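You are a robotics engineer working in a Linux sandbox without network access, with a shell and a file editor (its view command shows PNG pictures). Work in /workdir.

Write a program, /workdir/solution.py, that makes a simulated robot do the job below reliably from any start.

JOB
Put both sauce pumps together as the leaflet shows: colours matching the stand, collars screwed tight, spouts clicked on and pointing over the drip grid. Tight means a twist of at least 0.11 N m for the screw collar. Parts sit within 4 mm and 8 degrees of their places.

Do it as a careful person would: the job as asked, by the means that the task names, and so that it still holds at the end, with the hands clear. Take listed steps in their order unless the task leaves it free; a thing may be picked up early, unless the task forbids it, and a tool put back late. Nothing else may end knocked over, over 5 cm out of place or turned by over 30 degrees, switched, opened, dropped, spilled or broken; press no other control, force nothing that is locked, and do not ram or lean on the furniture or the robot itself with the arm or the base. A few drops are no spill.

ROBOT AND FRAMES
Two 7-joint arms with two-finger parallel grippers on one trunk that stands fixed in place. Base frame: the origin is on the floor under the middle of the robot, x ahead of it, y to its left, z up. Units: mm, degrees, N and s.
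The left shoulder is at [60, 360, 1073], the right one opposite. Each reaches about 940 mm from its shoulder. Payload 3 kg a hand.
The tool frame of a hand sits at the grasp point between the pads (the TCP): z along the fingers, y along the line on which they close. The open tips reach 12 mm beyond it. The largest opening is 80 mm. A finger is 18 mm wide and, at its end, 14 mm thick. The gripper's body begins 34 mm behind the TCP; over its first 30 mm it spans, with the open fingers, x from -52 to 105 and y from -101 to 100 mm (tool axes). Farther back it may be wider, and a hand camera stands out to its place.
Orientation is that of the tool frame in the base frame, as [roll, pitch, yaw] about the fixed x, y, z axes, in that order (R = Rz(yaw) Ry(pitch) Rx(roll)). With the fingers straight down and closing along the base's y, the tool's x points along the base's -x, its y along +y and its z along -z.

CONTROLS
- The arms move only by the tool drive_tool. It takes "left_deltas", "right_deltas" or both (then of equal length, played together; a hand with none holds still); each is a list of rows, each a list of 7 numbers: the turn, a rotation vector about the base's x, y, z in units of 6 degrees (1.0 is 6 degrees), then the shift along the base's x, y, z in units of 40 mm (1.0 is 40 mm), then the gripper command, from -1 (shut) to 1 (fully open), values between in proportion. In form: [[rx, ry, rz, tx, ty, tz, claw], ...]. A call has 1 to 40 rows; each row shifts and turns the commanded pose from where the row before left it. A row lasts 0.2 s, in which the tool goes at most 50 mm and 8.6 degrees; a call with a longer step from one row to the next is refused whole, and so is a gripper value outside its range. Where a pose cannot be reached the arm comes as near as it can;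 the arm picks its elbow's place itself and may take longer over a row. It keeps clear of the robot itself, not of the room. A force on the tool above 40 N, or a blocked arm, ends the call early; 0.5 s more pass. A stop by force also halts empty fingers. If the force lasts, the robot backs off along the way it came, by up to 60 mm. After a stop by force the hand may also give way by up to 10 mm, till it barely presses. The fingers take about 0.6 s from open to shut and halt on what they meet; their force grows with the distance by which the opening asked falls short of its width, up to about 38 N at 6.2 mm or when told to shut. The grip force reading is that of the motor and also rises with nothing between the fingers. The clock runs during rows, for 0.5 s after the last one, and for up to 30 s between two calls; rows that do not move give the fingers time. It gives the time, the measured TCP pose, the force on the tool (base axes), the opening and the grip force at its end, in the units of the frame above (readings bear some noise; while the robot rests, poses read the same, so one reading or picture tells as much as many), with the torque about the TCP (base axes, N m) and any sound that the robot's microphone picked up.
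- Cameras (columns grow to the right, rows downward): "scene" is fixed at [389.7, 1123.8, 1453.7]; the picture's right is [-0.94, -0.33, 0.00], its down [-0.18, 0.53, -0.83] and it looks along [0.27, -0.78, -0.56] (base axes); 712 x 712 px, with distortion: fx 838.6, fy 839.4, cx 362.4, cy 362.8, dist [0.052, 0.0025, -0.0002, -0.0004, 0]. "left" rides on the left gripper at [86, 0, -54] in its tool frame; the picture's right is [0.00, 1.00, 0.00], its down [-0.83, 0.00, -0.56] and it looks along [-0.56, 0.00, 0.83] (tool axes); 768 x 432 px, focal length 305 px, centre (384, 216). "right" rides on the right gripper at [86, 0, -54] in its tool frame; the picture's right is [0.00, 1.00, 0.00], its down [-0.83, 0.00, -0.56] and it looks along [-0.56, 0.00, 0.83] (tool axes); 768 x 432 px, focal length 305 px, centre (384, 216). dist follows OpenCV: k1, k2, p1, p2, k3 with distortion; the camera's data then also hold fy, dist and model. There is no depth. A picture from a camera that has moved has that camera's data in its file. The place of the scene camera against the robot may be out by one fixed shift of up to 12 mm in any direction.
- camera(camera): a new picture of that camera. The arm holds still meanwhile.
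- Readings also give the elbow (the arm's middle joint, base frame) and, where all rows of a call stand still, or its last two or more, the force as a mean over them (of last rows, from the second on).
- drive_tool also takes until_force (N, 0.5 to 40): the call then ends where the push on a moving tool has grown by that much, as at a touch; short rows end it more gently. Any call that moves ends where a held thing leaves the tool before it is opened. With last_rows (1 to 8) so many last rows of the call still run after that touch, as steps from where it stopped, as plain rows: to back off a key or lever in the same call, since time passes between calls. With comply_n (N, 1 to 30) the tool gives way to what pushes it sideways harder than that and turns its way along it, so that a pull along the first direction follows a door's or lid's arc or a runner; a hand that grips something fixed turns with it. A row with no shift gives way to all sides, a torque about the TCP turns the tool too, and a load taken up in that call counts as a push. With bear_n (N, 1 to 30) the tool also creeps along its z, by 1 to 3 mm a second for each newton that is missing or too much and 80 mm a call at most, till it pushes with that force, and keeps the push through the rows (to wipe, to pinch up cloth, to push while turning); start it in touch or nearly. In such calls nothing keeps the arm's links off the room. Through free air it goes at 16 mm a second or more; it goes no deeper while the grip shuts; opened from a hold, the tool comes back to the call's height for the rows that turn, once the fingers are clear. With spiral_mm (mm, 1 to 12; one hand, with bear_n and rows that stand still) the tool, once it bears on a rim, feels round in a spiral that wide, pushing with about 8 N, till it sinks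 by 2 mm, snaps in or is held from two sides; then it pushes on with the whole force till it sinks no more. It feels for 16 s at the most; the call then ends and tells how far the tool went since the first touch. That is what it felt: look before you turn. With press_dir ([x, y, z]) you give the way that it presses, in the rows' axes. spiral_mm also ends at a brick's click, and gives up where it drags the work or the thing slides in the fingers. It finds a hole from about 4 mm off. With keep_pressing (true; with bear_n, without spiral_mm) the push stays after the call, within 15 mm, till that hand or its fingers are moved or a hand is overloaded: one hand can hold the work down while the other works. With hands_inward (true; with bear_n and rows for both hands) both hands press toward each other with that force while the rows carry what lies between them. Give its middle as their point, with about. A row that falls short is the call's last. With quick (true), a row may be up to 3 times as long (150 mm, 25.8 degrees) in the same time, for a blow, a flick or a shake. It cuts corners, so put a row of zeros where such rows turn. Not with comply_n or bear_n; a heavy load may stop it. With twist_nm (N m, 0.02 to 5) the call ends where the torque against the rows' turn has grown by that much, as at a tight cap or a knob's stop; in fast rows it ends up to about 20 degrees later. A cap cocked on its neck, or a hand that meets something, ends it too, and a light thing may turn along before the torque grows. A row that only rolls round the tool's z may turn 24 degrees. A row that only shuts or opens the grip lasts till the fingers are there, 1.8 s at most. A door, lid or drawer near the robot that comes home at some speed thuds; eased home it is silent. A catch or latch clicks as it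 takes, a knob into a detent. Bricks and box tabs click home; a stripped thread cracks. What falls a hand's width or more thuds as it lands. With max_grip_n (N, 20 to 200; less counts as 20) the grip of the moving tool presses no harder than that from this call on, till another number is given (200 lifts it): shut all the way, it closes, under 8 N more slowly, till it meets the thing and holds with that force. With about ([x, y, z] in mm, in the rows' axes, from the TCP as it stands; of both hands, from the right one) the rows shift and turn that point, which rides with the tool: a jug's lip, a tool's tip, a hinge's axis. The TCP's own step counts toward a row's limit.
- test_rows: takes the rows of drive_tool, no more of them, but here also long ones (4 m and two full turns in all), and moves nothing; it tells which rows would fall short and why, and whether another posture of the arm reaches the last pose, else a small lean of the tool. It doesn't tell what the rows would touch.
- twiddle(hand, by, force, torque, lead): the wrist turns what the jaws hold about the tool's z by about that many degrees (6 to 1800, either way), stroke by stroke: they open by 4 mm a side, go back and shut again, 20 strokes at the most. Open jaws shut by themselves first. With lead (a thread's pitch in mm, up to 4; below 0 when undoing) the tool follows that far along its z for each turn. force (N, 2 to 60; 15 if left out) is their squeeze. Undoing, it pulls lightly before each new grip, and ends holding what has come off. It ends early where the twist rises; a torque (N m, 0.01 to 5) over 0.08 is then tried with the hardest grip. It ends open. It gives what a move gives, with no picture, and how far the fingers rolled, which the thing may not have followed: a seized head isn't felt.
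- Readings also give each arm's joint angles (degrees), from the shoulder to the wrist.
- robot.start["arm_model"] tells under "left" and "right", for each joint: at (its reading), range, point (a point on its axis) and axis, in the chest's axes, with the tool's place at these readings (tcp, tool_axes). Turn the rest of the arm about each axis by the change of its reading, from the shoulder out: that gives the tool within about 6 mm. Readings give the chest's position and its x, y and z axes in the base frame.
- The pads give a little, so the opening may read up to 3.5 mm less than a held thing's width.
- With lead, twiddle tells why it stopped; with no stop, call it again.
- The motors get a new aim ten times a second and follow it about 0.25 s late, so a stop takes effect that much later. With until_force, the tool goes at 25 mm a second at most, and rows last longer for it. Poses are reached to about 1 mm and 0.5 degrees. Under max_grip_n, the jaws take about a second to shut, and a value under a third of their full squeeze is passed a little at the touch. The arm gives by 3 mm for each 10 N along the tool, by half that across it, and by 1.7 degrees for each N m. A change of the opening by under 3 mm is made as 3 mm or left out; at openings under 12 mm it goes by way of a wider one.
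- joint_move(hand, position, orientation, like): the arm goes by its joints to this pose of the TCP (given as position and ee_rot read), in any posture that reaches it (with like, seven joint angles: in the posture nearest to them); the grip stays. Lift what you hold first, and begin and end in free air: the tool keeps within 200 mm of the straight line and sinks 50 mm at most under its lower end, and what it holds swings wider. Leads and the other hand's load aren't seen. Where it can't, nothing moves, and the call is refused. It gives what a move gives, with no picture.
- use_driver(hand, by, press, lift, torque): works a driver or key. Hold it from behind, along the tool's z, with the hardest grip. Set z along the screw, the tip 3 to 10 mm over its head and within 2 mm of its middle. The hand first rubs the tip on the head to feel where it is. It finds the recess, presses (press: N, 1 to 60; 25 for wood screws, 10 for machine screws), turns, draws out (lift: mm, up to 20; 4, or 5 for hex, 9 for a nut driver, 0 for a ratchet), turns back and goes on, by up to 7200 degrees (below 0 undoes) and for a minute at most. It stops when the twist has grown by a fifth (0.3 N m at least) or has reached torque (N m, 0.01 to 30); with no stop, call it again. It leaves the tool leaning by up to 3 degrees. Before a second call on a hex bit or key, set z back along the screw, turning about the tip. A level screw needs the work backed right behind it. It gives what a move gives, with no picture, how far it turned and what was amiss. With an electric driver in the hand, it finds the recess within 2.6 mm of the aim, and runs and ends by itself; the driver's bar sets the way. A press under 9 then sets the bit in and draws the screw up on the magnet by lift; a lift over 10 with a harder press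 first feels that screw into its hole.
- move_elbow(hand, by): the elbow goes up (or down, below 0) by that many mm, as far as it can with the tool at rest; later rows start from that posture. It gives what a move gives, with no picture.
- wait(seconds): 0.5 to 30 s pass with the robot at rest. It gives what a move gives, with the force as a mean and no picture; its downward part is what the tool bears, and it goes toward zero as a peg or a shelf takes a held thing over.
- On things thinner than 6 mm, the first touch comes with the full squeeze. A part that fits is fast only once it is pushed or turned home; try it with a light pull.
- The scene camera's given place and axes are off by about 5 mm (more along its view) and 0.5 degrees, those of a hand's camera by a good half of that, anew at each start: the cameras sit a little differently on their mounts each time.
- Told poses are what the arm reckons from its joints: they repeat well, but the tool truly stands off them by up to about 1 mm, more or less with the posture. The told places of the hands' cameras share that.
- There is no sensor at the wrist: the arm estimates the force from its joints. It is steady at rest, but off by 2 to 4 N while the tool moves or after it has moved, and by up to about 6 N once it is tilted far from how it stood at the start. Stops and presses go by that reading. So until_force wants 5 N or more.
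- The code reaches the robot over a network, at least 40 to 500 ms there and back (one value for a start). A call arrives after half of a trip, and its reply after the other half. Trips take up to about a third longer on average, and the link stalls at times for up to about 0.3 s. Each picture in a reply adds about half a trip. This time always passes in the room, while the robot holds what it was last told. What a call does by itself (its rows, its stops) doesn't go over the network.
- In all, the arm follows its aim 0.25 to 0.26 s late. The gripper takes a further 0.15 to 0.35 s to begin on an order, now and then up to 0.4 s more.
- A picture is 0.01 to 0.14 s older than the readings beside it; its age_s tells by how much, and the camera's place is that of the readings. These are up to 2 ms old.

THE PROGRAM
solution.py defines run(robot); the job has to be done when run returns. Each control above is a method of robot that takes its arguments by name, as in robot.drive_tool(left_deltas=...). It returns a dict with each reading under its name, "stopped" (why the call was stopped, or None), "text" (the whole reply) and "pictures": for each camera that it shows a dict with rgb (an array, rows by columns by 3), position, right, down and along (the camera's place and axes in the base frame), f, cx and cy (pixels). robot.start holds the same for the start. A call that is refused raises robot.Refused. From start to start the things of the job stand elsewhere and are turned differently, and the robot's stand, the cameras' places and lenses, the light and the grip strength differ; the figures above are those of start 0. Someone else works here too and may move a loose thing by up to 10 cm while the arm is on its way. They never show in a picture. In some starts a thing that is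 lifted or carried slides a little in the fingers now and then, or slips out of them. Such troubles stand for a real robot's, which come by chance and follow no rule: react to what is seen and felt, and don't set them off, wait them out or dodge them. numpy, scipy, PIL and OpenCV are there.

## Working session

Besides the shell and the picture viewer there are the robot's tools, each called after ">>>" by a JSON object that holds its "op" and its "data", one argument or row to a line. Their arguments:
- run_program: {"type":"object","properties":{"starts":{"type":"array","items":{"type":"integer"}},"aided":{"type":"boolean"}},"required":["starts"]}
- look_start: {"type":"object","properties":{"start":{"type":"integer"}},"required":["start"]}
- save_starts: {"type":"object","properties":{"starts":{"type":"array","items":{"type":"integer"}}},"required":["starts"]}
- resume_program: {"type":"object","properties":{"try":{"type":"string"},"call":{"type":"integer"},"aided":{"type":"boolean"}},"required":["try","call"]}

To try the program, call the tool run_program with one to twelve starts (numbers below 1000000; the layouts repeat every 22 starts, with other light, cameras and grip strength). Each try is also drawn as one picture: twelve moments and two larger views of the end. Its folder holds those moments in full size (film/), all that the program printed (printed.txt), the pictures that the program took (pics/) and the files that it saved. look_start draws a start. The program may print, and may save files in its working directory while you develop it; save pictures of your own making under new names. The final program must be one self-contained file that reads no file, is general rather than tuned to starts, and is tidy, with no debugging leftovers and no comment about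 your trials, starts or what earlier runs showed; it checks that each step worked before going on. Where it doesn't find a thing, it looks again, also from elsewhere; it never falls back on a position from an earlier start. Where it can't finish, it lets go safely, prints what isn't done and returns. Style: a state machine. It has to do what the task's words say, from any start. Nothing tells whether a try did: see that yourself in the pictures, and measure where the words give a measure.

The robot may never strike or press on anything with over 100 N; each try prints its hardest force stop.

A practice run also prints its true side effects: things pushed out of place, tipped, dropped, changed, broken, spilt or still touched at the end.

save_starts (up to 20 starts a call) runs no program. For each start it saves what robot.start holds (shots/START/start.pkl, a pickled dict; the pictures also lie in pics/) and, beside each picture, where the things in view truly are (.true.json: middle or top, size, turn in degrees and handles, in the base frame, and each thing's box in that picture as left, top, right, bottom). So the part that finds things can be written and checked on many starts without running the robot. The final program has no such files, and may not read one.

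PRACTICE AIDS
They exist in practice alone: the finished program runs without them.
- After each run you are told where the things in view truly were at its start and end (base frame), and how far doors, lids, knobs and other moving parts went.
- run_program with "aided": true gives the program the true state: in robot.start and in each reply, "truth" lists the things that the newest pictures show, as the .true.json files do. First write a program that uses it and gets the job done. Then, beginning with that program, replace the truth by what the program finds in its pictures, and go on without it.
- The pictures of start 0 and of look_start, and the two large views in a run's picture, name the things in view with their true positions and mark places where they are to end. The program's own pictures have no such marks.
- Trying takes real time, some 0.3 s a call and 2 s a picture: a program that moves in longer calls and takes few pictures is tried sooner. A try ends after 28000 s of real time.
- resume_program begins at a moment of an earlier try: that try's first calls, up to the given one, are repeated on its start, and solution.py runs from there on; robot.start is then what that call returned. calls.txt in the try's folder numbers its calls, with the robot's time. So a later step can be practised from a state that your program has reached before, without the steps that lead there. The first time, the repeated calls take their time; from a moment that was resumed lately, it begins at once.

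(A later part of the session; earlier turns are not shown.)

```bash
cd /workdir && cat src/f_finding.py
```

```text
# --------------------------------------------------------------------------
# Finding things by their colours
# --------------------------------------------------------------------------

RANDOM = np.random.default_rng(0)
GOOD_SUPPORT, POOR_LIKENESS = 0.78, 0.15
LEVEL = (8, 8, 0.01, 0.001, 0.001, 4)


def paint(wood=-1.0, teal=-1.0, orange=-0.7, green=-0.7, dark=-0.3, grey=-0.3, light=-0.3):
    """How much each colour speaks for a thing."""
    return np.array([0, wood, teal, orange, green, dark, grey, light], np.float32)


CHROME = paint(wood=-0.6, teal=-0.6, dark=0.7, grey=0.8, light=1.6)
STEEL = paint(dark=0.6, grey=1, light=0.6)
WHITE = paint(grey=0.4, light=1, dark=-0.6)
BLACK = paint(dark=1, grey=0.6, orange=0, light=0)
YELLOW = paint(orange=1, grey=0, light=0, dark=0)


def outline_probes(shape, count, where):
    """Random points of the shape's possible outlines, and the outward directions there."""
    eyes = 500 * unit(RANDOM.normal(size=(8, 3)))
    points = np.vstack([solid.edges(shape.step) for solid in shape.outlined]
                       + [solid.limbs(eye, shape.step) for solid in shape.outlined for eye in eyes])[:, :3]
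    points = points[(shape.distance(points) > -0.5) & (where(*points.T) if where else True)]
    points = RANDOM.permutation(points)[:count]
    slopes = [shape.distance(points + 2 * axis) - shape.distance(points - 2 * axis) for axis in np.eye(3)]
    return points, unit(np.transpose(slopes))


def resting_rotations(count, loose):
    """Random rotations: upright ones and, for a loose thing, also leaning, lying and tumbled ones."""
    angles = RANDOM.uniform(-180, 180, (count, 3))
    tilts = [np.zeros(count), RANDOM.normal(0, 15, count), RANDOM.normal(82, 10, count), angles[:, 1]]
    angles[:, 1] = np.choose(RANDOM.choice(4, count, p=(0.15, 0.2, 0.45, 0.2)) * loose, tilts)
    return Rotation.from_euler("zyz", angles, degrees=True).as_matrix()


class Look:
    """Probe points in and around a shape, each with a vote for every colour seen there."""

    def __init__(self, shape, patches, rim, levels, count=60, loose=True):
        self.shape, self.levels, self.loose = shape, levels, loose
        self.votes = patches[0][0]
        groups = []
        for colours, weight, where in patches:
            points, outward = outline_probes(shape, count, where)
            groups += [(points - rim * outward, colours, weight),
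                       (points + rim * outward, -np.clip(colours, 0, 1), 0.6 * weight)]
        self.bulk = groups[0][0].mean(0)
        self.probes = np.vstack([points for points, _, _ in groups]) - self.bulk
        self.table = np.vstack([np.tile(colours, (len(points), 1)) for points, colours, _ in groups])
        self.weights = np.concatenate([np.full(len(points), weight / len(points)) for points, _, weight in groups])

    def likeness(self, places, rotations, pictures):
        """How well each pose of the bulk agrees with the pictures (pairs of a view and its open colours)."""
        points = placed(self.probes, places, rotations).astype(np.float32)
        total, count = np.zeros(points.shape[:2]), np.full(points.shape[:2], 0.5)
        for view, colours in pictures:
            seen = view.read(colours, view.project(points))
            total += self.table[np.arange(len(self.table)), seen]
            count += seen != UNKNOWN
        return (total / count) @ self.weights


class Thing:
    def __init__(self, shape, pose):
        self.shape, self.pose = shape, pose
        self.support = self.likeness = 0.0

    def merit(self):
        return self.support + 0.5 * self.likeness

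    @property
    def middle(self):
        return self.pose(self.shape.middle)

    def pieces(self):
        return [self.pose(solid.corners) for solid in self.shape.solids]


class Relief:
    """The height of what lies on the table, as a map seen from above."""
    CORNER, SIZE, CELL = np.array([300, -900]), (550, 1000), 2

    def __init__(self, things, under=None):
        self.heights = np.full(self.SIZE, TABLE, np.float32) if under is None else under.heights.copy()
        for thing in things:
            for solid in thing.shape.solids:
                self.add(thing.pose, solid)

    def cells(self, points):
        return np.clip(np.rint((points[..., :2] - self.CORNER) / self.CELL), 0, np.array(self.SIZE) - 1).astype(int)

    def add(self, pose, solid):
        cells = self.cells(pose(solid.corners))
        window = tuple(slice(low, high + 1) for low, high in zip(cells.min(0), cells.max(0)))
        normals = solid.normals @ pose.R.T
        places = np.moveaxis(np.mgrid[window], 0, -1) * self.CELL + self.CORNER - pose.p[:2]
        rise = np.where(np.abs(normals[:, 2]) < 1e-4, 1e-4, normals[:, 2])
        levels = pose.p[2] + (solid.offsets - places @ normals[:, :2].T) / rise
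        top, bottom = levels[..., rise > 0].min(-1), levels[..., rise < 0].max(-1)
        np.maximum(self.heights[window], np.where(top > bottom, top, 0), out=self.heights[window], casting="unsafe")

    def widened(self, margin):
        wide, cells = Relief([], self), round(margin / self.CELL)
        for form, passes in ((cv2.MORPH_RECT, cells // 2), (cv2.MORPH_CROSS, cells - cells // 2)):
            wide.heights = cv2.dilate(wide.heights, cv2.getStructuringElement(form, (3, 3)), iterations=passes)
        return wide

    def under(self, points):
        cells = self.cells(points)
        return self.heights[cells[..., 0], cells[..., 1]]

    def clearance(self, points):
        """How far each set of points lies above the relief at the least."""
        return (points[..., 2] - self.under(points)).min(-1)


def plan_view(pictures, votes, level, corner, size, cell):
    """The mean vote of the colours seen through each cell of a level plane."""
    total, count = np.full(size, -1.0), np.ones(size)
    grid = np.array([(0, cell, corner[0]), (cell, 0, corner[1]), (0, 0, level), (0, 0, 1)], float)
    rows, columns = np.ogrid[:size[0], :size[1]]
    for view, colours in pictures:
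        mapping = view.projection() @ grid
        seen = cv2.warpPerspective(colours, mapping, size[::-1], flags=cv2.INTER_NEAREST | cv2.WARP_INVERSE_MAP)
        seen[mapping[2, 0] * columns + mapping[2, 1] * rows + mapping[2, 2] < 20] = UNKNOWN
        total += votes[seen]
        count += seen != UNKNOWN
    return total / count


def likely_places(look, pictures, low, high, count):
    """The places within the bounds where the most of the thing's colour gathers."""
    cell = 2 if look.shape.radius < 50 else 4
    size = tuple(int(n) for n in (high - low) / cell)
    width = np.ptp(look.shape.corners, axis=0)[:2].min() / cell
    votes = np.max([ndimage.gaussian_filter(plan_view(pictures, look.votes, level, low, size, cell), width / 3)
                    for level in look.levels], 0)
    peaks = np.argwhere((votes == ndimage.maximum_filter(votes, int(width + 20 / cell))) & (votes > -0.4))
    return low + cell * peaks[np.argsort(-votes[tuple(peaks.T)])[:count]]


def ball_blob(pictures, middle):
    """Where near the given middle a ball mirrors the room (its rim mirrors the ground), and how plainly."""
    cell, half, reach = 0.5, 48, 16
    votes = plan_view(pictures, paint(wood=-0.4, dark=0.7, grey=1, light=1), middle[2] + 1.4,
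                      middle[:2] - half * cell, (2 * half + 1,) * 2, cell)
    blobs = ndimage.gaussian_filter(votes, 4 / cell) - ndimage.gaussian_filter(votes, 8 / cell)
    blobs = blobs[half - reach:half + reach + 1, half - reach:half + reach + 1]
    offset = np.array(np.unravel_index(blobs.argmax(), blobs.shape)) - reach
    return middle + cell * np.append(offset, 0), blobs.max() * (np.abs(offset).max() < reach)


def climb(rate, places, rotations, shift, spread, climbers=8, rounds=18):
    """Improves the best of many poses by random steps of shrinking size."""
    merits = rate(places, rotations)
    best = np.argsort(-merits)[:climbers]
    places, rotations, merits = places[best], rotations[best], merits[best]
    for size in np.geomspace(1, 0.2, rounds):
        steps = size * RANDOM.normal(size=(16 * climbers, 6)) * (RANDOM.random((16 * climbers, 6)) < 0.6)
        turned = Rotation.from_rotvec(steps[:, 3:] * spread, degrees=True).as_matrix() @ np.tile(rotations, (16, 1, 1))
        moved = np.tile(places, (16, 1)) + steps[:, :3] * shift
        tried = rate(moved, turned)
        best = tried.reshape(16, -1).argmax(0) * climbers + np.arange(climbers)
        better = tried[best] > merits
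        places[better], rotations[better], merits[better] = (v[best][better] for v in (moved, turned, tried))
    order = np.argsort(-merits)
    return places[order], rotations[order], merits[order]


def poses_near(look, place, pictures, ground):
    """The distinct poses, resting on the ground near the place, that agree best with the colours."""
    shape, loose = look.shape, look.loose
    corners = shape.corners - look.bulk

    def height(places, rotations):
        return ground.clearance(placed(corners, places, rotations))

    def rate(places, rotations):
        return (look.likeness(places, rotations, pictures)
                - 0.01 * np.maximum(np.abs(height(places, rotations)) - 3, 0))

    rotations = resting_rotations(700, loose)
    places = np.append(place, 0) + RANDOM.normal(0, 0.2 * shape.radius, (len(rotations), 3))
    places[:, 2] -= height(places, rotations)
    found = climb(rate, places, rotations, (0.08 * shape.radius + 1) * np.array([1, 1, loose]),
                  np.array([9, 9, 14] if loose else [0, 0, 6]))
    poses = []
    for place, rotation, merit in zip(*found):
        pose = Pose(place - rotation @ look.bulk, rotation)
        if merit > found[2][0] - 0.2 and all(mismatch(shape, pose, other) > 3 for other in poses):
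            poses.append(pose)
    return poses[:4]


def mismatch(shape, pose, other):
    """How far a shape at one pose stands out of itself at another."""
    return shape.distance(other.local(pose(shape.corners))).max()


def open_colours(views, explained, table=None):
    """Pairs of a view and its colours, without the fingers, the explained things and what lies off the table."""
    pictures = []
    for view in views:
        closed = view.blind | view.silhouette([piece for thing in explained for piece in thing.pieces()], 3)
        if table is not None:
            closed |= ~view.silhouette([table], -3)
        pictures.append((view, np.where(closed, UNKNOWN, view.colours).astype(np.uint8)))
    return pictures


def nearest_pictures(pictures, point, count=9):
    ranges = [np.linalg.norm(view.camera.p - point) + 1000 * view.read(view.blind, view.project(point))
              for view, _ in pictures]
    return [pictures[i] for i in np.argsort(ranges)[:count] if ranges[i] < 900]


def likeness_of(look, pose, pictures):
    return float(look.likeness(pose(look.bulk)[None], pose.R[None], pictures)[0])


def twins(look, thing, pictures):
    """The likeliest of the poses that differ from the thing's by quarter turns, and the upright one."""
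    bulk, rotation = thing.pose(look.bulk), thing.pose.R
    if not look.loose:
        return [thing.pose.turned(turn(Z, 180), thing.middle)]
    rotations = rotation @ Rotation.create_group("O").as_matrix()
    likeness = look.likeness(np.tile(bulk, (len(rotations), 1)), rotations, pictures)
    chosen = [*rotations[np.argsort(-likeness)[:5]], align(thing.pose.axis + 1e-3 * X, Z) @ rotation]
    return [Pose(bulk - rotation @ look.bulk, rotation) for rotation in chosen]


def recognise(look, place, pictures, known, ground):
    """The thing near the place whose colours and outline agree best with the pictures."""
    pictures = nearest_pictures(pictures, np.append(place, MAT + 20))
    views = [view for view, _ in pictures]
    spread = np.array([5, 5, 3, 8, 8, 8] if look.loose else LEVEL)
    widths = (9, 6, 4, 3, 2) if look.shape.radius > 50 else (5, 3, 2, 2)

    def fitted(pose):
        thing = Thing(look.shape, pose)
        fit([Freedom([thing], spread)], views, known, widths)
        thing.support = edge_support(thing, views, known) or 0
        thing.likeness = likeness_of(look, thing.pose, pictures)
        return thing

    poses = poses_near(look, place, pictures, ground)
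    best = max(map(fitted, poses), key=Thing.merit)
    if best.support < GOOD_SUPPORT and best.likeness > POOR_LIKENESS:
        best = max(best, *map(fitted, twins(look, best, pictures)), key=Thing.merit)
    for _ in range(6 * look.loose):
        if best.support > GOOD_SUPPORT or best.likeness < POOR_LIKENESS:
            break
        shaken = Pose(best.middle) @ nudge(RANDOM.normal(size=6) * np.minimum(spread, (3, 3, 2, 8, 8, 8)))
        best = max(best, fitted(shaken @ Pose(-best.middle) @ best.pose), key=Thing.merit)
    return best


def recognise_ball(look, place, pictures, known, ground):
    """The ball near the place, on whichever of the levels around it agrees best with the pictures."""
    pictures = nearest_pictures(pictures, np.append(place, MAT))
    balls = []
    for level in np.unique(np.rint(ground.under(np.append(place, 0) + circle(0 * Z, Z, 6, 4)[:, :3]))):
        middle, _ = ball_blob(pictures, np.append(place, level) + BALL.middle)
        balls.append(Thing(BALL, Pose(middle - BALL.middle)))
        balls[-1].support = edge_support(balls[-1], [view for view, _ in pictures], known) or 0
        balls[-1].likeness = likeness_of(look, balls[-1].pose, pictures)
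    return max(balls, key=Thing.merit)


def largest_patch(pictures, votes, threshold, bridge):
    """The convex outline of the largest patch of the given colours at the table's height."""
    low, cell = np.array([400, -700]), 4
    mask = ndimage.binary_opening(plan_view(pictures, votes, TABLE, low, (250, 450), cell) > threshold, iterations=3)
    patches, _ = ndimage.label(ndimage.binary_dilation(mask, iterations=bridge // cell))
    cells = np.argwhere(mask & (patches == np.bincount(patches[mask], minlength=1).argmax()))
    if not len(cells):
        return None
    hull = low + cell * cv2.approxPolyDP(cv2.convexHull(cells.astype(np.int32)), 1.5, True)[:, 0]
    return np.column_stack([hull, np.full(len(hull), TABLE)])


def find_table(pictures):
    return largest_patch(pictures, paint(wood=1, teal=1, dark=-1, grey=-1, light=-1), 0.15, 32)


def find_leaflet(pictures):
    """The leaflet's lower edge is the long side of the white patch that faces the robot."""
    outline = largest_patch(pictures, paint(light=1, grey=1, dark=0, orange=0), 0.3, 4)
    if outline is None:
        return None
    sides = np.roll(outline, -1, 0) - outline
    front = np.argmin(sides[:, 1])
    pose = Pose(outline[front] + sides[front] / 2, turn(Z, heading(sides[front])))
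    leaflet = Thing(LEAFLET, pose @ Pose(-LEAFLET.corners[:, 1].min() * Y))
    fit([Freedom([leaflet], LEVEL)], [view for view, _ in pictures], [], (12, 8, 5, 3))
    return leaflet


def find_rack(pictures, look, place):
    """The rack at the place: either of the mirror images, any way round."""
    pictures = nearest_pictures(pictures, np.append(place, MAT))
    views = [view for view, _ in pictures]
    pose = poses_near(look, place, pictures, Relief([]))[0]
    racks = [Thing(shape, pose @ Pose(rotation=turn(Z, angle))) for shape in RACKS for angle in (0, 90, 180, 270)]
    for rack in racks:
        fit([Freedom([rack], LEVEL)], views, [], (12, 8, 5, 3))
        rack.support = edge_support(rack, views, []) or 0
    return max(racks, key=Thing.merit)
```

```bash
cd /workdir && cat src/g_kinds.py src/h_planning.py
```

```text
# --------------------------------------------------------------------------
# The gripper's bulk, and how each kind of part is held, rested and fitted
# --------------------------------------------------------------------------

def grid(*spans):
    return np.array(list(itertools.product(*spans)), float)


WIDE_OPEN = 80.0
FINGER = np.array([(x, y, z) for x in (-9, 0, 9) for y, z in (
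    (0, 12.4), (7, 12.4), (14, 12.4), (0, 2), (15, 2), (0, -9), (16, -9), (8, -20), (26, -20), (12, -32), (30, -30))])
PALM = np.vstack([grid((-20, -7, 7, 20), np.linspace(-102, 102, 13), [-34]),
                  grid(np.linspace(-20, 20, 9), [0], [-34]),
                  grid((-32, 32), np.linspace(-102, 102, 13), (-50, -70, -92, -115)),
                  grid((-52, -40), (-16, 0, 16), (-44, -64, -84)),
                  grid((70, 90, 108), (-13, 0, 13), (-45, -65, -85)),
                  grid((-25, 25), (-92, -65, 65, 92), (-125, -160)),
                  *[circle(z * Z, Z, 46, 24)[:, :3] for z in (-130, -160, -190, -220)]])
LINK_UNDERSIDE = np.vstack([-60 * Z, circle(-48 * Z, Z, 35, 20)[:, :3]])


def finger_points(gaps):
    finger = FINGER + np.asarray(gaps, float)[..., None, None] / 2 * Y
    return np.concatenate([finger, finger * (1, -1, 1)], -2)


def tip_depth(tilt):
    """How far the fingertips reach under the TCP when the tool leans by so many degrees."""
    return 12.4 * abs(np.cos(np.radians(tilt))) + 9 * abs(np.sin(np.radians(tilt)))


Grip = collections.namedtuple("Grip", "pose width slack cost")


def grips(width, spins, tilts, spot, slack, cost=0.0, rolls=(0,)):
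    """Grips that lean either way from a part's axis, and still hold if they are made higher by the slack.

    For each tilt, spot gives the TCP's offset from the axis toward the hand, and its height."""
    found = []
    for spin, tilt, side, roll in itertools.product(spins, tilts, (1, -1), rolls):
        aside, height = spot(tilt)
        if side > 0 or tilt or aside:
            pose = Pose((side * aside, 0, height), turn(X, roll) @ turn(Y, side * tilt) @ DOWN)
            found.append(Grip(Pose(rotation=turn(Z, spin)) @ pose, width, slack, cost))
    return found


def rod_grips(width, spins, tilts, height, axis_height, cost):
    """Grips on a thin rod that lies on the table, with the fingertips just clear of the table."""
    return grips(width, spins, tilts, lambda tilt: (tip_depth(90 - tilt) + 0.6 - axis_height, height(tilt)),
                 min(axis_height - 3.5, 4), cost)


JAR_GRIPS = [grip for width, spin, half, cost in ((56, 90, 35, 0), (70, 0, 28, 0.4)) for grip in (
    grips(width, [spin], (0, 10, 20, 30), lambda tilt: (0, 74), 6, cost)
    + grips(width, [spin], (30, 37, 45), lambda tilt: (0.35 * half, 78), 4, cost + 0.2)
    + grips(width, [spin], (37, 45, 52, 60, 68, 75, 82), lambda tilt: (half - 11, 80), 2, cost + 0.6)
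    + grips(width, [spin], (52, 60, 68, 75, 82), lambda tilt: (half - 4, 81), 2, cost + 2))]
BARREL_GRIPS = (grips(26, range(0, 180, 10), range(0, 91, 15), lambda tilt: (0, 89.5 + tip_depth(tilt)), 4)
                + grips(26.4, (-20, -10, 0, 10, 20, 75, 90, 105), range(60, 136, 15), lambda tilt: (3, 46), 6, 0.2)
                + rod_grips(9, (-6, 0, 6, 90), (82, 90, 97, 105, 120, 135), lambda tilt: 15, 8.5, 1)
                + rod_grips(9, (-6, 0, 6, 90), (82, 90, 97, 105, 120, 135), lambda tilt: 6, 6.5, 1.5)
                + grips(70, [0], range(45, 136, 15), lambda tilt: (16, 83), 8, 1)
                + grips(56, [90], range(45, 136, 15), lambda tilt: (22, 83), 8, 1))
BALL_GRIPS = (grips(14, [0], (0, 10, 20, 30, 45), lambda tilt: (0, 0.6 + tip_depth(tilt)), 3)
              + [grip for aside in (-5.5, 0, 5.5) for grip in grips(
                  14, [0], (5, 12, 20, 30, 45)[:3 if aside < 0 else 5], lambda tilt: (aside, 0.6 + tip_depth(tilt)),
                  3, 1, (-4, 0, 4))])
SPRING_GRIPS = (grips(15.2, [0], (0, 10, 20, 30, 45), lambda tilt: (0, 17 + tip_depth(tilt)), 6)
                + rod_grips(15.2, [0], (30, 45, 60, 75, 90), lambda tilt: 15 + tip_depth(tilt), 7.6, 0.3))
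PLUNGER_GRIPS = (grips(9.7, [0], (0, 10, 20, 30, 45), lambda tilt: (0, 52), 10)
                 + rod_grips(9.7, [0], (45, 60, 75, 90), lambda tilt: 48, 5.8, 0.3)
                 + rod_grips(16.6, [0], (60, 75, 90, 105, 120, 135), lambda tilt: 8, 8.3, 0.5))
COLLAR_GRIPS = (grips(36.6, [0], (0, 7, 15, 30), lambda tilt: (0, 5 + tip_depth(tilt)), 5)
                + grips(36.6, [0], (15, 30, 45, 60), lambda tilt: (0, 1.5 + tip_depth(tilt)), 5, 0.3)
                + grips(36.6, [0], (120, 135, 150, 180), lambda tilt: (0, 17.2 - tip_depth(tilt)), 5, 0.3))
SPOUT_GRIPS = (grips(28, (-120, -105, -90, -75, -60, 60, 75, 90, 105, 120), (0, 10, 20, 30, 45),
                     lambda tilt: (0, 2 + tip_depth(tilt)), 10)
               + grips(28, (-9, 9, 171, 189), (40, 45, 52, 60), lambda tilt: (8, 3), 3, 1)
               + grips(28, (-9, 9, 171, 189), (120, 135), lambda tilt: (9, 0), 3, 1))


class Kind:
    """A kind of part. The heights over the table are those at which its foot meets the pump, is let go, and ends."""

    def __init__(self, name, look, ways, period, heights, rests=(np.eye(3),), hidden=False, reversible=False):
        self.name, self.look, self.shape, self.period = name, look, look.shape, period
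        self.entry, self.release, self.home = heights
        self.rests, self.hidden = rests, hidden
        self.grips = [grip for grip in ways
                      if self.shape.distance(grip.pose(np.vstack([finger_points(grip.width + 4), PALM]))).min() > 0.6]
        self.symmetries = [Pose(rotation=turn(Z, angle)) for angle in range(0, 360, period or 10)]
        if reversible:
            self.symmetries += [pose.turned(turn(X, 180), self.shape.middle) for pose in self.symmetries]
        self.swivels = range(0, 360 if period == 360 else 1, 45)

    @property
    def step(self):
        return [self in step for step in LEAFLET_STEPS].index(True)


def jar_kind(name, colours):
    return Kind(name, Look(JAR, [(colours, 1, None)], 3.5, [MAT + 42], 80), JAR_GRIPS, 180, (50, 8, 8))


def spout_kind(name, colours):
    look = Look(SPOUT, [(colours, 0.6, lambda x, y, z: y > -14), (colours, 0.4, lambda x, y, z: y < -18)],
                2, [MAT, MAT + 8], 30)
    return Kind(name, look, SPOUT_GRIPS, 360, (167.5, 158.3, 157),
                [np.eye(3), turn(X, 9) @ turn(Y, 90), turn(X, 9) @ turn(Y, -90)])


JARS = jar_kind("sesame oil jar", YELLOW), jar_kind("soy sauce jar", BLACK)
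BARRELS = Kind("barrel", Look(BARREL, [(WHITE, 0.7, lambda x, y, z: z > 70), (WHITE, 0.3, lambda x, y, z: z < 70)],
                              2.5, [MAT + 24, MAT + 78], 40),
               BARREL_GRIPS, 180, (23.6, 20, 20), [turn(Y, 73.3), turn(X, 68.7)])
BALLS = Kind("ball", Look(BALL, [(CHROME, 1, None)], 2.5, [TABLE + 7, MAT + 7], 30),
             BALL_GRIPS, 0, (126.5, 126.5, 57), hidden=True)
SPRINGS = Kind("spring", Look(SPRING, [(CHROME, 1, None)], 2, [MAT, MAT + 12]),
               SPRING_GRIPS, 0, (126, 112, 71), [np.eye(3), turn(Y, -90)], hidden=True, reversible=True)
PLUNGERS = Kind("plunger", Look(PLUNGER, [(paint(green=1, dark=0), 0.7, lambda x, y, z: z < 16),
                                          (CHROME, 0.3, lambda x, y, z: z > 18)], 2, [MAT, MAT + 8], 30),
                PLUNGER_GRIPS, 0, (126, 104.3, 104.3), [np.eye(3), turn(Y, -94.3)])
COLLARS = Kind("collar", Look(COLLAR, [(STEEL, 1, None)], 2.5, [MAT, MAT + 8]),
               COLLAR_GRIPS, 0, (167.5, 121.5, 112), [np.eye(3), turn(Y, -90)])
SPOUTS = spout_kind("sesame oil spout", YELLOW), spout_kind("soy sauce spout", BLACK)
LEAFLET_STEPS = [JARS, (BARRELS,) * 2, (BALLS,) * 2, (SPRINGS,) * 2, (PLUNGERS,) * 2, (COLLARS,) * 2, SPOUTS]
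SEARCH_ORDER = [*JARS, BARRELS, *SPOUTS, COLLARS, PLUNGERS, SPRINGS, BALLS]

RACK_LOOK = Look(RACKS[0], [(paint(teal=1, dark=0, grey=0, light=0, orange=0, green=0), 1, None)], 8, [MAT], 100, False)
STAND_LOOK = Look(STAND, [(STEEL, 0.85, lambda x, y, z: (z > 44) & (y > -18) | (y < -32)),
                          (YELLOW, 0.15, lambda x, y, z: (z > 47) & (y < -21) & (x < -12) & (x > -80))],
                  4, [TABLE + 48], 80, False)


# --------------------------------------------------------------------------
# Planning grips, stopovers and viewpoints
# --------------------------------------------------------------------------

CRUISE = TABLE + 125
STOPOVER_COST = 4.0
SPOUT_GRIP_HEIGHT = 15


class Setback(Exception):
    """A step did not work out and has to be tried again."""


class Refusal(Setback):
    """The robot refused an order, and nothing moved."""


class Surroundings:
    """What stands in the arms' way, as reliefs widened by several margins."""

    def __init__(self, things):
        relief = Relief(things)
        self.reliefs = {margin: relief.widened(margin) for margin in (0, 2, 6, 14, 30)}

    def room(self, points, places, rotations, margin):
        return self.reliefs[margin].clearance(placed(points, places, rotations))

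    def lift(self, places, rotations, gaps):
        """How far each tool pose must rise for the gripper to be clear."""
        return np.maximum(np.maximum(0.6 - self.room(finger_points(gaps), places, rotations, 2),
                                     2 - self.room(PALM, places, rotations, 6)), 0)

    def lifted(self, tool, gap):
        return tool.shifted(self.lift(tool.p[None], tool.R[None], gap)[0] * Z)

    def arm_room(self, hand, joints):
        elbow, wrist, hinge, _, _ = forward(hand, joints)
        links = [wrist + 35 * hinge, wrist - 35 * hinge] + [wrist + share * (elbow - wrist) for share in (0.2, 0.4)]
        return self.reliefs[30].clearance(np.concatenate([link[:, None] + LINK_UNDERSIDE for link in links], 1))

    def strain(self, hand, places, rotations, rise):
        """The strain of coming down on each tool pose from so far above (infinite if the arm can't)."""
        low, strain = postures(hand, places, rotations)
        high, more = postures(hand, places + rise * Z, rotations)
        awkward = (np.abs(high - low).max(1) > 45) | (self.arm_room(hand, low) < 8)
        return np.where(awkward, np.inf, (strain + more) / 2)

    def path_room(self, hand, start, end, points):
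        """The least clearance of the arm, and of points that ride on the tool, on a move by the joints."""
        joints = np.linspace(start, end, 25)
        _, _, _, places, rotations = forward(hand, joints)
        return min(self.room(points, places, rotations, 30).min(), self.arm_room(hand, joints).min())


def hover_rise(kind, pose):
    """How far above this pose a part travels."""
    return max(CRUISE - pose(kind.shape.corners)[:, 2].min(), kind.entry - kind.release + 50)


class Holds:
    """All ways to hold a part at one pose: each grip in each of its symmetric variants, by either hand."""

    def __init__(self, kind, ways, pose, surroundings, shunned=()):
        self.pose, self.variants = pose, len(kind.symmetries)
        upmost = Pose(rotation=turn(Z, 0 if kind.period else heading(Z @ pose.R)))
        turned = [pose @ upmost @ symmetry for symmetry in kind.symmetries]
        spots, frames = np.array([way.pose.p for way in ways]), np.array([way.pose.R for way in ways])
        self.places = np.stack([each(spots) for each in turned], 1).reshape(-1, 3)
        self.rotations = np.stack([each.R @ frames for each in turned], 1).reshape(-1, 3, 3)
        self.openings, self.slacks = np.repeat([(way.width, way.slack) for way in ways], self.variants, 0).T * 1.0
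        self.costs = np.full((len(HANDS), len(self.places)), np.inf)
        chosen = np.flatnonzero((np.abs(self.rotations[:, 2, 1]) < 0.52) & (self.rotations[:, 2, 2] < 0.05))
        for part in np.array_split(chosen, len(chosen) // 300 + 1):
            self.rate(part, surroundings, hover_rise(kind, pose))
        for hand, rotation in shunned:
            self.costs[HANDS.index(hand)] += 3 * (np.einsum("nij,ij->n", self.rotations, rotation) > 2.8)
        self.best = self.costs.reshape(len(HANDS), len(ways), -1).min(2)

    def rate(self, chosen, surroundings, rise):
        places, rotations, widths = self.places[chosen], self.rotations[chosen], self.openings[chosen]
        narrow, wide = widths + 7, np.minimum(widths + 15, WIDE_OPEN)
        lifts = surroundings.lift(places, rotations, narrow)
        places = places + lifts[:, None] * Z
        tight = surroundings.room(finger_points(wide), places, rotations, 6) < 0.3
        self.openings[chosen] = np.where(tight, narrow, wide)
        costs = (tight + lifts / self.slacks[chosen] + np.clip(1 - surroundings.room(PALM, places, rotations, 14) / 8, 0, 1)
                 + 10 * rotations[:, 2, 1] ** 2 + 0.6 * (1 + rotations[:, 2, 2]))
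        free = lifts <= self.slacks[chosen]
        for row, hand in zip(self.costs, HANDS):
            row[chosen[free]] = costs[free] + 0.5 * surroundings.strain(hand, places[free], rotations[free], rise)

    def cost(self, hand):
        return self.best[HANDS.index(hand)].min()

    def choice(self, hand, way=0):
        """The tool's pose and the opening for the grip's best variant."""
        first = way * self.variants
        index = first + self.costs[HANDS.index(hand), first:first + self.variants].argmin()
        return Pose(self.places[index], self.rotations[index]), self.openings[index]


def stopovers(kind, surroundings, table):
    """Poses in which the part can rest on flat, free ground that both hands reach."""
    relief, shape = surroundings.reliefs[0], kind.shape
    inside = cv2.fillConvexPoly(np.zeros(relief.SIZE, np.uint8), relief.cells(table)[:, ::-1].astype(np.int32), 1)
    room = Relief([])
    room.heights = relief.CELL * np.minimum(
        sum(ndimage.distance_transform_edt(np.abs(relief.heights - level) < 0.5) for level in (TABLE, MAT)),
        ndimage.distance_transform_edt(inside) - 12)
    spots = grid(*(np.arange(table[:, i].min(), table[:, i].max(), 6) for i in (0, 1)), [0])
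    reach = np.max([np.linalg.norm((spots - shoulder)[:, :2], axis=1) for shoulder in SHOULDERS.values()], 0)
    merits = np.minimum(room.under(spots), shape.radius + 20) - 0.15 * np.maximum(reach - 700, 0)
    merits[room.under(spots) < 15] = -np.inf
    outline = np.vstack([shape.corners, shape.edges[:, :3]]) - shape.middle
    outline = np.vstack([outline, outline / 2])
    poses = []
    for _ in range(8):
        spot = spots[merits.argmax()]
        merits[np.linalg.norm(spots - spot, axis=1) < 45] = -np.inf
        for rest in kind.rests:
            for yaw in range(0, (kind.period or 1) if rest[2, 2] == 1 else 360, 30):
                rotation = turn(Z, yaw) @ rest
                points = spot + outline @ rotation.T
                if room.under(points).min() > 6:
                    middle = spot + (relief.under(spot) - points[:, 2].min()) * Z
                    poses.append(Pose(middle - rotation @ shape.middle, rotation))
    return poses


Transfer = collections.namedtuple("Transfer", "cost part hand grip tool opening stopover")


def fitting_cost(grip):
    """Parts are best fitted with the tool upright and, if it leans, with the camera on top."""
    return 2.5 * (1 + grip.pose.R[2, 2]) + max(-grip.pose.R[2, 0], 0)


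def seatings(kind, ways, goal, surroundings, shunned=()):
    """The holds at the goal; a spout may also go on pointing elsewhere, at the cost of turning it afterwards."""
    found = [Holds(kind, ways, goal @ Pose(rotation=turn(Z, yaw)), surroundings, shunned) for yaw in kind.swivels]
    for holds in found[1:]:
        holds.best += STOPOVER_COST
    return found


def plan_transfer(part, now, goal, later, table, shunned, fitting):
    """The first leg of the cheapest way to bring a part to its goal. Unless it is due for fitting, it stops over."""
    kind = part.kind
    own = np.array([grip.cost for grip in kind.grips])
    start = Holds(kind, kind.grips, part.pose, now, shunned)
    onward = np.min([holds.best for holds in seatings(kind, kind.grips, goal, later)], 0)
    onward += [fitting_cost(grip) for grip in kind.grips]
    options, stops = [onward + (0 if fitting else np.inf)], []
    if (start.best + own + options[0]).min() > STOPOVER_COST + 0.5 and np.isfinite(start.best.min()):
        stops = stopovers(kind, later, table)
    if stops:
        costs = np.array([Holds(kind, kind.grips, stop, later).best for stop in stops])
        for _ in range(3):
            through = costs + STOPOVER_COST + (costs + own + onward).min((1, 2))[:, None, None]
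            onward = np.minimum(through.min(0), onward)
        options += list(through)
    totals = start.best + own + np.array(options)
    option, hand, way = np.unravel_index(totals.argmin(), totals.shape)
    return Transfer(totals.min(), part, HANDS[hand], kind.grips[way], *start.choice(HANDS[hand], way),
                    ([None] + stops)[option])


def nearest_hand(point):
    return min(HANDS, key=lambda hand: np.linalg.norm(point - SHOULDERS[hand]))


def upright_tool(hand, place):
    """The reachable tool pose at the place that points down the most nearly."""
    outward = unit((place - SHOULDERS[hand]) * (1, 1, 0))
    for lean in range(15):
        tool = Pose(place, turn(np.cross(outward, Z), lean) @ turn(Z, heading(outward)) @ DOWN)
        if all(posture(hand, tool.shifted(4 * outward - back * tool.axis)) is not None for back in (0, 55)):
            return tool
    raise Setback("the pump stands out of reach")


def turning_grip(hand, spout, degrees):
    """The tool pose across a fitted spout's head from which the wrist can turn it by so many degrees."""
    tool = upright_tool(hand, spout(SPOUT_GRIP_HEIGHT * Z))
    rolls = [wrap(heading(tool.R[:, 0]) - heading(spout.R[:, 0]) + side) for side in (90, -90)]
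    return tool @ Pose(rotation=turn(Z, min(rolls, key=lambda roll: abs(roll - degrees / 2))))


def viewpoints(arm, target, distance, count, surroundings, overhead=False):
    """Tool poses from which the hand's camera sees the target from different sides, or from straight above."""
    spins, tilts = grid(range(0, 360, 15), (15, 25, 35) if overhead else (-10, 0, 10, 20, 30)).T
    rotations = turns(2, np.radians(spins)) @ turns(1, np.radians(tilts)) @ DOWN
    sights = -Z if overhead else rotations @ arm.camera_in_tool.axis
    places = target - distance * sights - rotations @ arm.camera_in_tool.p
    joints, costs = postures(arm.hand, places, rotations)
    costs[surroundings.room(np.vstack([finger_points(WIDE_OPEN), PALM]), places, rotations, 14) < 8] = np.inf
    costs += np.abs(joints - arm.joints).max(1) / 120 + (tilts / 25) ** 2 * (not overhead)
    poses = []
    while len(poses) < count and np.isfinite(costs.min()):
        best = costs.argmin()
        poses.append(Pose(places[best], rotations[best]))
        costs[np.abs(wrap(spins - spins[best])) < 70] = np.inf
    return poses
```

```bash
cd /workdir && cat src/i_scene.py src/j_arm.py
```

```text
# --------------------------------------------------------------------------
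# What the robot knows of the table
# --------------------------------------------------------------------------

PUMP_NAMES = ("sesame oil", "soy sauce")


class Part(Thing):
    def __init__(self, kind, pose):
        super().__init__(kind.shape, pose)
        self.kind = kind
        self.fast = False

    def taking_cost(self, obstacles):
        holds = Holds(self.kind, self.kind.grips, self.pose, Surroundings(obstacles))
        return (holds.best + [grip.cost for grip in self.kind.grips]).min()

    def settle(self, ground):
        """Sets a part that all but stands upright on the ground exactly so; tells whether it did."""
        up = Z if self.pose.axis[2] > 0 or self.kind is BALLS else -Z
        pose = self.pose.turned(align(self.pose.axis, up), self.middle)
        corners = pose(self.shape.corners)
        height = corners[:, 2].min() - np.median(ground.under(corners))
        if self.kind is BALLS:
            self.pose = pose
        if np.radians(angle_between(self.pose.axis, up)) * self.shape.radius < 2 and abs(height) < 2.5:
            self.pose = pose.shifted(-height * Z)
            return True
        return False


class Pump:
    def __init__(self, stand, x):
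        self.stand, self.x = stand, x
        self.parts = {}

    def shown(self):
        return [part for part in self.parts.values() if not part.kind.hidden]

    def seat(self, height):
        """The upright pose at this height on the pump's axis, as its barrel, its jar or its pocket gives it."""
        pocket = self.stand.pose @ Pose((self.x, POCKET_Y, height))
        for part in [self.parts[kind] for kind in (BARRELS, *JARS) if kind in self.parts][:1]:
            yaw = wrap(2 * heading(part.pose.R[:, 0] @ pocket.R)) / 2
            return Pose((*top_of(part)[:2], pocket.p[2]), turn(Z, yaw) @ pocket.R)
        return pocket

    def mouth(self, height):
        """Like the seat, but above the plunger's stem once that stands there, since it may lean."""
        seat = self.seat(height)
        if PLUNGERS in self.parts:
            seat.p[:2] = top_of(self.parts[PLUNGERS])[:2]
        return seat

    def way_in(self, kind):
        """The way of a part's foot from just over the mouth till it is let go or must have touched."""
        depth = kind.entry - kind.release
        if PLUNGERS in self.parts:
            return [self.mouth(kind.entry + 3).p, self.mouth(kind.entry - 0.45 * depth).p,
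                    self.seat(kind.entry - 0.85 * depth).p, self.seat(kind.release - 5).p]
        return [self.seat(kind.entry + 3).p, self.seat(kind.release - (0 if kind.hidden else 5)).p]

    def height_of(self, part):
        return part.pose.p[2] - self.stand.pose.p[2]

    def spout_error(self, spout):
        """By how many degrees the spout has to be turned to point over the drip grid."""
        return wrap(heading(self.stand.pose.R[:, 0]) - heading(spout.pose.R[:, 0]))


def top_of(part):
    return part.pose(part.shape.corners[:, 2].max() * Z)


class Scene:
    def __init__(self):
        self.table = self.stand = None
        self.racks, self.leaflets, self.pumps, self.loose = [], [], [], []

    def assembly(self):
        """The stand and the parts that show on it."""
        return [self.stand] + [part for pump in self.pumps for part in pump.shown()] if self.stand else []

    def things(self, without=None):
        return [thing for thing in self.racks + self.leaflets + self.assembly() + self.loose if thing is not without]

    def forget(self, part):
        self.loose = [other for other in self.loose if other is not part]
        for pump in self.pumps:
            pump.parts = {kind: other for kind, other in pump.parts.items() if other is not part}

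    def ground(self):
        return Relief(self.racks + self.assembly())

    def bounds(self):
        return self.table.min(0)[:2], self.table.max(0)[:2]

    def furnish(self, views):
        """Finds the table, the racks, the stand and the leaflet, and calibrates the cameras on them."""
        self.table = find_table(open_colours(views, []))
        if self.table is None:
            raise Setback("the table is not to be seen")
        pictures = open_colours(views, [], self.table)
        corrections = list({view.mount: None for view in views}) + [view.drift for view in views]
        for _ in range(3):
            racks = [find_rack(pictures, RACK_LOOK, place)
                     for place in likely_places(RACK_LOOK, pictures, *self.bounds(), 2)]
            stands = [recognise(STAND_LOOK, place, pictures, racks, Relief([]))
                      for place in likely_places(STAND_LOOK, pictures, *self.bounds(), 3)]
            found = racks + sorted(stands, key=Thing.merit)[-1:]
            fit([Freedom([thing], LEVEL) for thing in found], views, found, (8, 5, 3, 2), corrections)
            log("furniture", [round(edge_support(thing, views, found) or 0, 2) for thing in found], [c.pose.p for c in corrections[:2]])
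            if len(found) == 3 and min(edge_support(thing, views, found) or 0 for thing in found) > 0.55:
                break
        else:
            raise Setback("the racks and the stand are not clearly seen")
        self.racks, self.stand = racks, found[-1]
        self.leaflets = list(filter(None, [find_leaflet(open_colours(views, [self.stand]))]))
        self.pumps = [Pump(self.stand, x) for x in span(POCKET_X)]

    def refine(self, part, views):
        """Fits a loose part to close views; tells whether the last view bears it out."""
        things, ground = self.things(), self.ground()
        if part.kind is BALLS:
            middle, contrast = ball_blob(open_colours(views[-1:], self.things(without=part)[len(self.racks):]), part.middle)
            part.pose = part.pose.shifted(middle - part.middle)
            log("   ->", part, contrast, views[-1])
            return contrast > 0.12
        if not part.settle(ground):
            fit([Freedom([part], (3, 3, 1, 3, 3, 4))], views, things, (8, 5, 3, 2))
        if part.settle(ground):
            fit([Freedom([part], LEVEL)], views, things, (8, 5, 3, 2))
        support = edge_support(part, views[-1:], things)
        log("   ->", part, support, likeness_of(part.kind.look, part.pose, open_colours(views[-1:], [])), views[-1])
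        return support is None or support > 0.45

    def track(self, views, carried=()):
        """Fits the stand, then what has play on it, to close views; tells whether they bear it out."""
        things, assembly = self.things() + list(carried), self.assembly()
        poses = [thing.pose for thing in assembly]
        freedom = Freedom(assembly, (3, 3, 0.7, 0.001, 0.001, 1.5))
        freedom.move(np.array([0, 0, TABLE - self.stand.pose.p[2], 0, 0, 0]))
        fit([freedom], views, things, (8, 5, 3, 2))
        support = edge_support(self.stand, views, things)
        log("track", self.stand.pose.p, heading(self.stand.pose.R[:, 0]), support)
        if support is not None and support < 0.35:
            for thing, pose in zip(assembly, poses):
                thing.pose = pose
            return False
        for pump in self.pumps:
            if pump.shown():
                fit([Freedom(pump.shown(), (0.7, 0.7, 0.01, 0.001, 0.001, 1))], views, things, (3, 2))
            if PLUNGERS in pump.parts:
                plunger = pump.parts[PLUNGERS]
                fit([Freedom([plunger], (0.01, 0.01, 0.01, 2, 2, 0.01), Pose(plunger.pose(8 * Z)))],
                    views, things, (6, 4, 3, 2))
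        return True

    def follow(self, part, view):
        """Fits a held part to the picture if it has plainly slid down or turned between the fingers."""
        if part.kind is BALLS:
            return
        things, slid, closing = self.things(), Part(part.kind, part.pose), view.tool.R[:, 1]
        level = unit(np.cross(closing, Z))
        frame = Pose(view.tool.p, np.column_stack([level, closing, np.cross(level, closing)]))
        fit([Freedom([slid], (0.5, 0.3, 4, 0.3, 4, 0.3), frame)], [view], things, (12, 8, 5, 3, 2))
        distance = np.linalg.norm(slid.pose(part.shape.corners) - part.pose(part.shape.corners), axis=1).mean()
        before, after = (edge_support(each, [view], things) or 0 for each in (part, slid))
        log("follow", distance, before, after, frame.local(slid.middle) - frame.local(part.middle), rotation_vector(frame.R.T @ slid.pose.R @ part.pose.R.T @ frame.R))
        if distance > 2.5 and after > max(before + 0.12, 0.5):
            log("SLID")
            part.pose = slid.pose

    def seated(self, part, pump, views):
        """Fits a part on its pump to close views; tells whether it sits in its place."""
        kind, things = part.kind, self.things(without=part)
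        trials = [Part(kind, part.pose.shifted((height - pump.height_of(part)) * Z))
                  for height in np.arange(kind.home, kind.release + 4, 4)]
        for trial in trials:
            fit([Freedom([trial], (1.5, 1.5, 1.5, 2, 2, 4))], views, things, (8, 5, 3, 2))
            trial.support = edge_support(trial, views, things) or 0
        best = max(trials, key=Thing.merit)
        pocket = self.stand.pose.local(best.pose.p) - (pump.x, POCKET_Y, 0)
        log("inspect", best, best.support, pocket, pump.spout_error(best), *views)
        if best.support < 0.5 or np.linalg.norm(pocket[:2]) > 5 or not kind.home - 3 < pocket[2] < kind.release + 3:
            return False
        part.pose = best.pose
        return True

    def find_stand(self, views):
        """Finds the stand anew, with all that is on it; tells whether it did."""
        pictures = open_colours(views, self.leaflets, self.table)
        stands = [recognise(STAND_LOOK, place, pictures, self.racks, Relief([]))
                  for place in likely_places(STAND_LOOK, pictures, *self.bounds(), 3)]
        for stand in sorted(stands, key=Thing.merit)[-1:]:
            motion = stand.pose @ self.stand.pose.inverse()
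            for thing in self.assembly():
                thing.pose = motion @ thing.pose
        return self.track(views)

    def foreseen(self, kind):
        """The parts that will stand on the pumps when the kind's turn comes."""
        return [Part(each, pump.seat(each.release)) for step in LEAFLET_STEPS[:kind.step]
                for each, pump in zip(step, self.pumps)]

    def plan(self, part, pump, shunned=(), fitting=True):
        kind, things = part.kind, self.things(without=part)
        now = Surroundings(things)
        later = now if fitting else Surroundings(things + self.foreseen(kind))
        return plan_transfer(part, now, pump.seat(kind.release), later, self.table, shunned, fitting)

    def plan_aside(self, part, shunned=()):
        pump = self.pumps[LEAFLET_STEPS[part.kind.step].index(part.kind)]
        return self.plan(part, pump, shunned, fitting=False)

    def next_transfer(self, parts, pump, shunned):
        """Frees what the pumps would hem in; else brings one of the parts on; else clears what blocks them."""
        early = [part for part in self.loose if parts[0].kind in JARS and part.kind not in JARS and self.hemmed_in(part)]
        for plans in ((self.plan_aside(part, shunned) for part in early),
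                      (self.plan(part, pump, shunned) for part in parts),
                      (self.plan_aside(other, shunned) for part in parts for other in self.blockers(part))):
            possible = [plan for plan in plans if np.isfinite(plan.cost)]
            if possible:
                return min(possible, key=lambda plan: plan.cost)
        return None

    def hemmed_in(self, part):
        """Whether the part will be much harder to take once the pumps have grown to its step."""
        staying = self.racks + [self.stand] + [other for other in self.loose
                                               if other is not part and other.kind.step >= part.kind.step]
        return part.taking_cost(staying + self.foreseen(part.kind)) > part.taking_cost(staying) + STOPOVER_COST

    def blockers(self, part):
        """The loose parts without any one of which the part could be taken."""
        things = self.things(without=part)
        if np.isfinite(part.taking_cost(things)):
            return []
        return [other for other in self.loose if 0 < np.linalg.norm(other.middle - part.middle) < 200
                and np.isfinite(part.taking_cost([thing for thing in things if thing is not other]))]

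    def missing(self, kind):
        """How many parts of the kind are neither fitted nor known to lie on the table."""
        needed = sum(kind is each and kind not in pump.parts
                     for step in LEAFLET_STEPS for each, pump in zip(step, self.pumps))
        return needed - sum(part.kind is kind for part in self.loose)

    def find(self, kind, views):
        """Looks for the kind's missing parts; gives the likeliest place of one that stays missing."""
        ground, hint = self.ground(), None
        for _ in range(3):
            if not self.missing(kind):
                break
            pictures = open_colours(views, self.leaflets + self.assembly() + self.loose, self.table)
            places = likely_places(kind.look, pictures, *self.bounds(), self.missing(kind) + 2)
            found = [recognise(kind.look, place, pictures, self.things(), ground) for place in places]
            for thing in sorted(found, key=Thing.merit, reverse=True):
                distinct = all(np.linalg.norm(thing.middle - part.middle) > 0.7 * kind.shape.radius
                               for part in self.loose if part.kind is kind)
                if distinct and self.missing(kind) and convincing(kind, thing):
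                    self.loose.append(Part(kind, thing.pose))
                    self.loose[-1].settle(ground)
                    log("found", self.loose[-1], thing.support, thing.likeness)
                elif distinct and hint is None:
                    hint = thing.middle
                    log("hint", kind.name, hint, thing.support, thing.likeness)
        return hint


def convincing(kind, thing):
    support, likeness = (0.48, 0.42) if kind is BALLS else (0.58, 0.2)
    return thing.support >= support and thing.likeness >= likeness


# --------------------------------------------------------------------------
# One arm with its gripper and camera
# --------------------------------------------------------------------------

TOUCH_FORCE = 6
PARKING = {"left": Pose((430, 650, 1030), turn(Z, 30) @ DOWN), "right": Pose((430, -650, 1030), turn(Z, -30) @ DOWN)}


class Arm:
    def __init__(self, robot, hand):
        self.robot, self.hand, self.reply = robot, hand, robot.start
        self.camera_in_tool = self.pose.inverse() @ camera_pose(robot.start["pictures"][hand])
        self.mount = Correction([3, 3, 5, 0.3, 0.3, 0.3])
        self.opening = WIDE_OPEN
        self.snaps = 0

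    def reading(self, name):
        return np.array(self.reply[f"{self.hand}_{name}"], float)

    @property
    def pose(self):
        return Pose(self.reading("position"),
                    Rotation.from_euler("xyz", self.reading("ee_rot"), degrees=True).as_matrix())

    @property
    def joints(self):
        return self.reading("joint angles")

    @property
    def gap(self):
        return float(self.reading("finger_gap"))

    def call(self, control, **arguments):
        """Gives an order; tells whether it ran to its end."""
        try:
            self.reply = control(**arguments)
        except self.robot.Refused as refusal:
            raise Refusal(f"the {self.hand} arm refused an order: {refusal}") from refusal
        self.snaps += "snap" in self.reply["text"]
        return not self.reply["stopped"]

    def look(self):
        picture = self.robot.camera(camera=self.hand)["pictures"][self.hand]
        return View(picture, self.mount, self.camera_in_tool, self.gap)

    def slide(self, shift, spin=np.zeros(3), step=12, **options):
        count = int(np.clip(np.ceil(max(np.linalg.norm(shift) / step, np.linalg.norm(spin) / 4)), 1, 40))
        row = np.r_[spin / count / 6, shift / count / 40, self.opening / 40 - 1].tolist()
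        return self.call(self.robot.drive_tool, **{f"{self.hand}_deltas": [row] * count}, **options)

    def move(self, target, **options):
        start = self.pose
        return self.slide(target.p - start.p, rotation_vector(target.R @ start.R.T), **options)

    def approach(self, target):
        """Moves slowly, stopping at a touch; tells whether the target was reached."""
        for _ in range(2):
            self.move(target, step=5, until_force=TOUCH_FORCE)
            log("  approach", self.pose.p - target.p, self.reading("contact_force"), self.reply["stopped"])
            if np.linalg.norm(self.pose.p - target.p) < 2:
                return True
        return False

    def lower(self, shifts):
        """Goes down by the shifts in turn. One touch may be a graze; the second ends the way."""
        touches = 0
        for shift in shifts:
            while touches < 2:
                height = self.pose.p[2]
                if self.slide(shift, step=4, until_force=TOUCH_FORCE):
                    break
                log("  touch", self.pose.p, self.reading("contact_force"))
                touches += 1
                shift = shift * max(1 - (self.pose.p[2] - height) / shift[2], 0.1)

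    def grip(self, opening, force=25):
        self.opening = min(opening, WIDE_OPEN)
        self.slide(np.zeros(3), max_grip_n=force)

    def twiddle(self, degrees, torque, pitch):
        """Turns what lies between the fingers; tells whether the twist rose to the torque."""
        self.call(self.robot.twiddle, hand=self.hand, by=degrees, force=20, torque=torque,
                  lead=float(np.sign(degrees)) * pitch)
        return "torque asked" in self.reply["text"]

    def within_reach(self, pose):
        """The pose, drawn toward the shoulder as far as it takes, and the joint angles for it."""
        inward = unit((SHOULDERS[self.hand] - pose.p) * (1, 1, 0))
        for pull in range(0, 200, 10):
            joints = posture(self.hand, pose.shifted(pull * inward))
            if joints is not None:
                return pose.shifted(pull * inward), joints
        raise Setback(f"the {self.hand} arm does not reach that far")

    def swing(self, goal, splits=3):
        """Goes to the joint angles, in shorter legs where the arm refuses the whole way."""
        _, _, _, (place,), (rotation,) = forward(self.hand, goal[None])
        angles = Rotation.from_matrix(rotation).as_euler("xyz", degrees=True)
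        try:
            return self.call(self.robot.joint_move, hand=self.hand, position=place.tolist(),
                             orientation=angles.tolist(), like=goal.tolist())
        except Refusal:
            log("  refused", splits, self.joints, goal)
            if not splits:
                raise
        return self.swing((self.joints + goal) / 2, splits - 1) and self.swing(goal, splits - 1)

    def travel(self, target, surroundings, load=np.zeros((0, 3))):
        """Goes to the target over the top of all things; load holds the corners of what the hand carries."""
        points = np.vstack([finger_points(self.gap), PALM, load])
        level, arrived = CRUISE, True
        for _ in range(6):
            lows = [pose(points)[:, 2].min() for pose in (self.pose, target)]
            if lows[0] < level - 5:
                arrived = self.move(self.within_reach(self.pose.shifted((level - lows[0]) * Z))[0], step=20)
            end, joints = self.within_reach(target.shifted(max(level - lows[1], 0) * Z))
            room = surroundings.path_room(self.hand, self.joints, joints, points)
            if room > 10 or not arrived:
                break
            level = max(level, min(lows)) + 16 - room
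        else:
            raise Setback(f"the {self.hand} arm finds no free way")
        arrived = arrived and self.swing(joints)
        log("  travel", self.hand, end.p, level, self.joints, np.abs(self.joints - joints).max(), self.reply["stopped"])
        if arrived and np.linalg.norm(self.pose.p - target.p) > 4:
            arrived = self.move(target)
        if not arrived:
            raise Setback(f"the {self.hand} arm was stopped on its way")

    def park(self, surroundings):
        if np.linalg.norm(self.pose.p - PARKING[self.hand].p) > 20:
            self.travel(PARKING[self.hand], surroundings)
```

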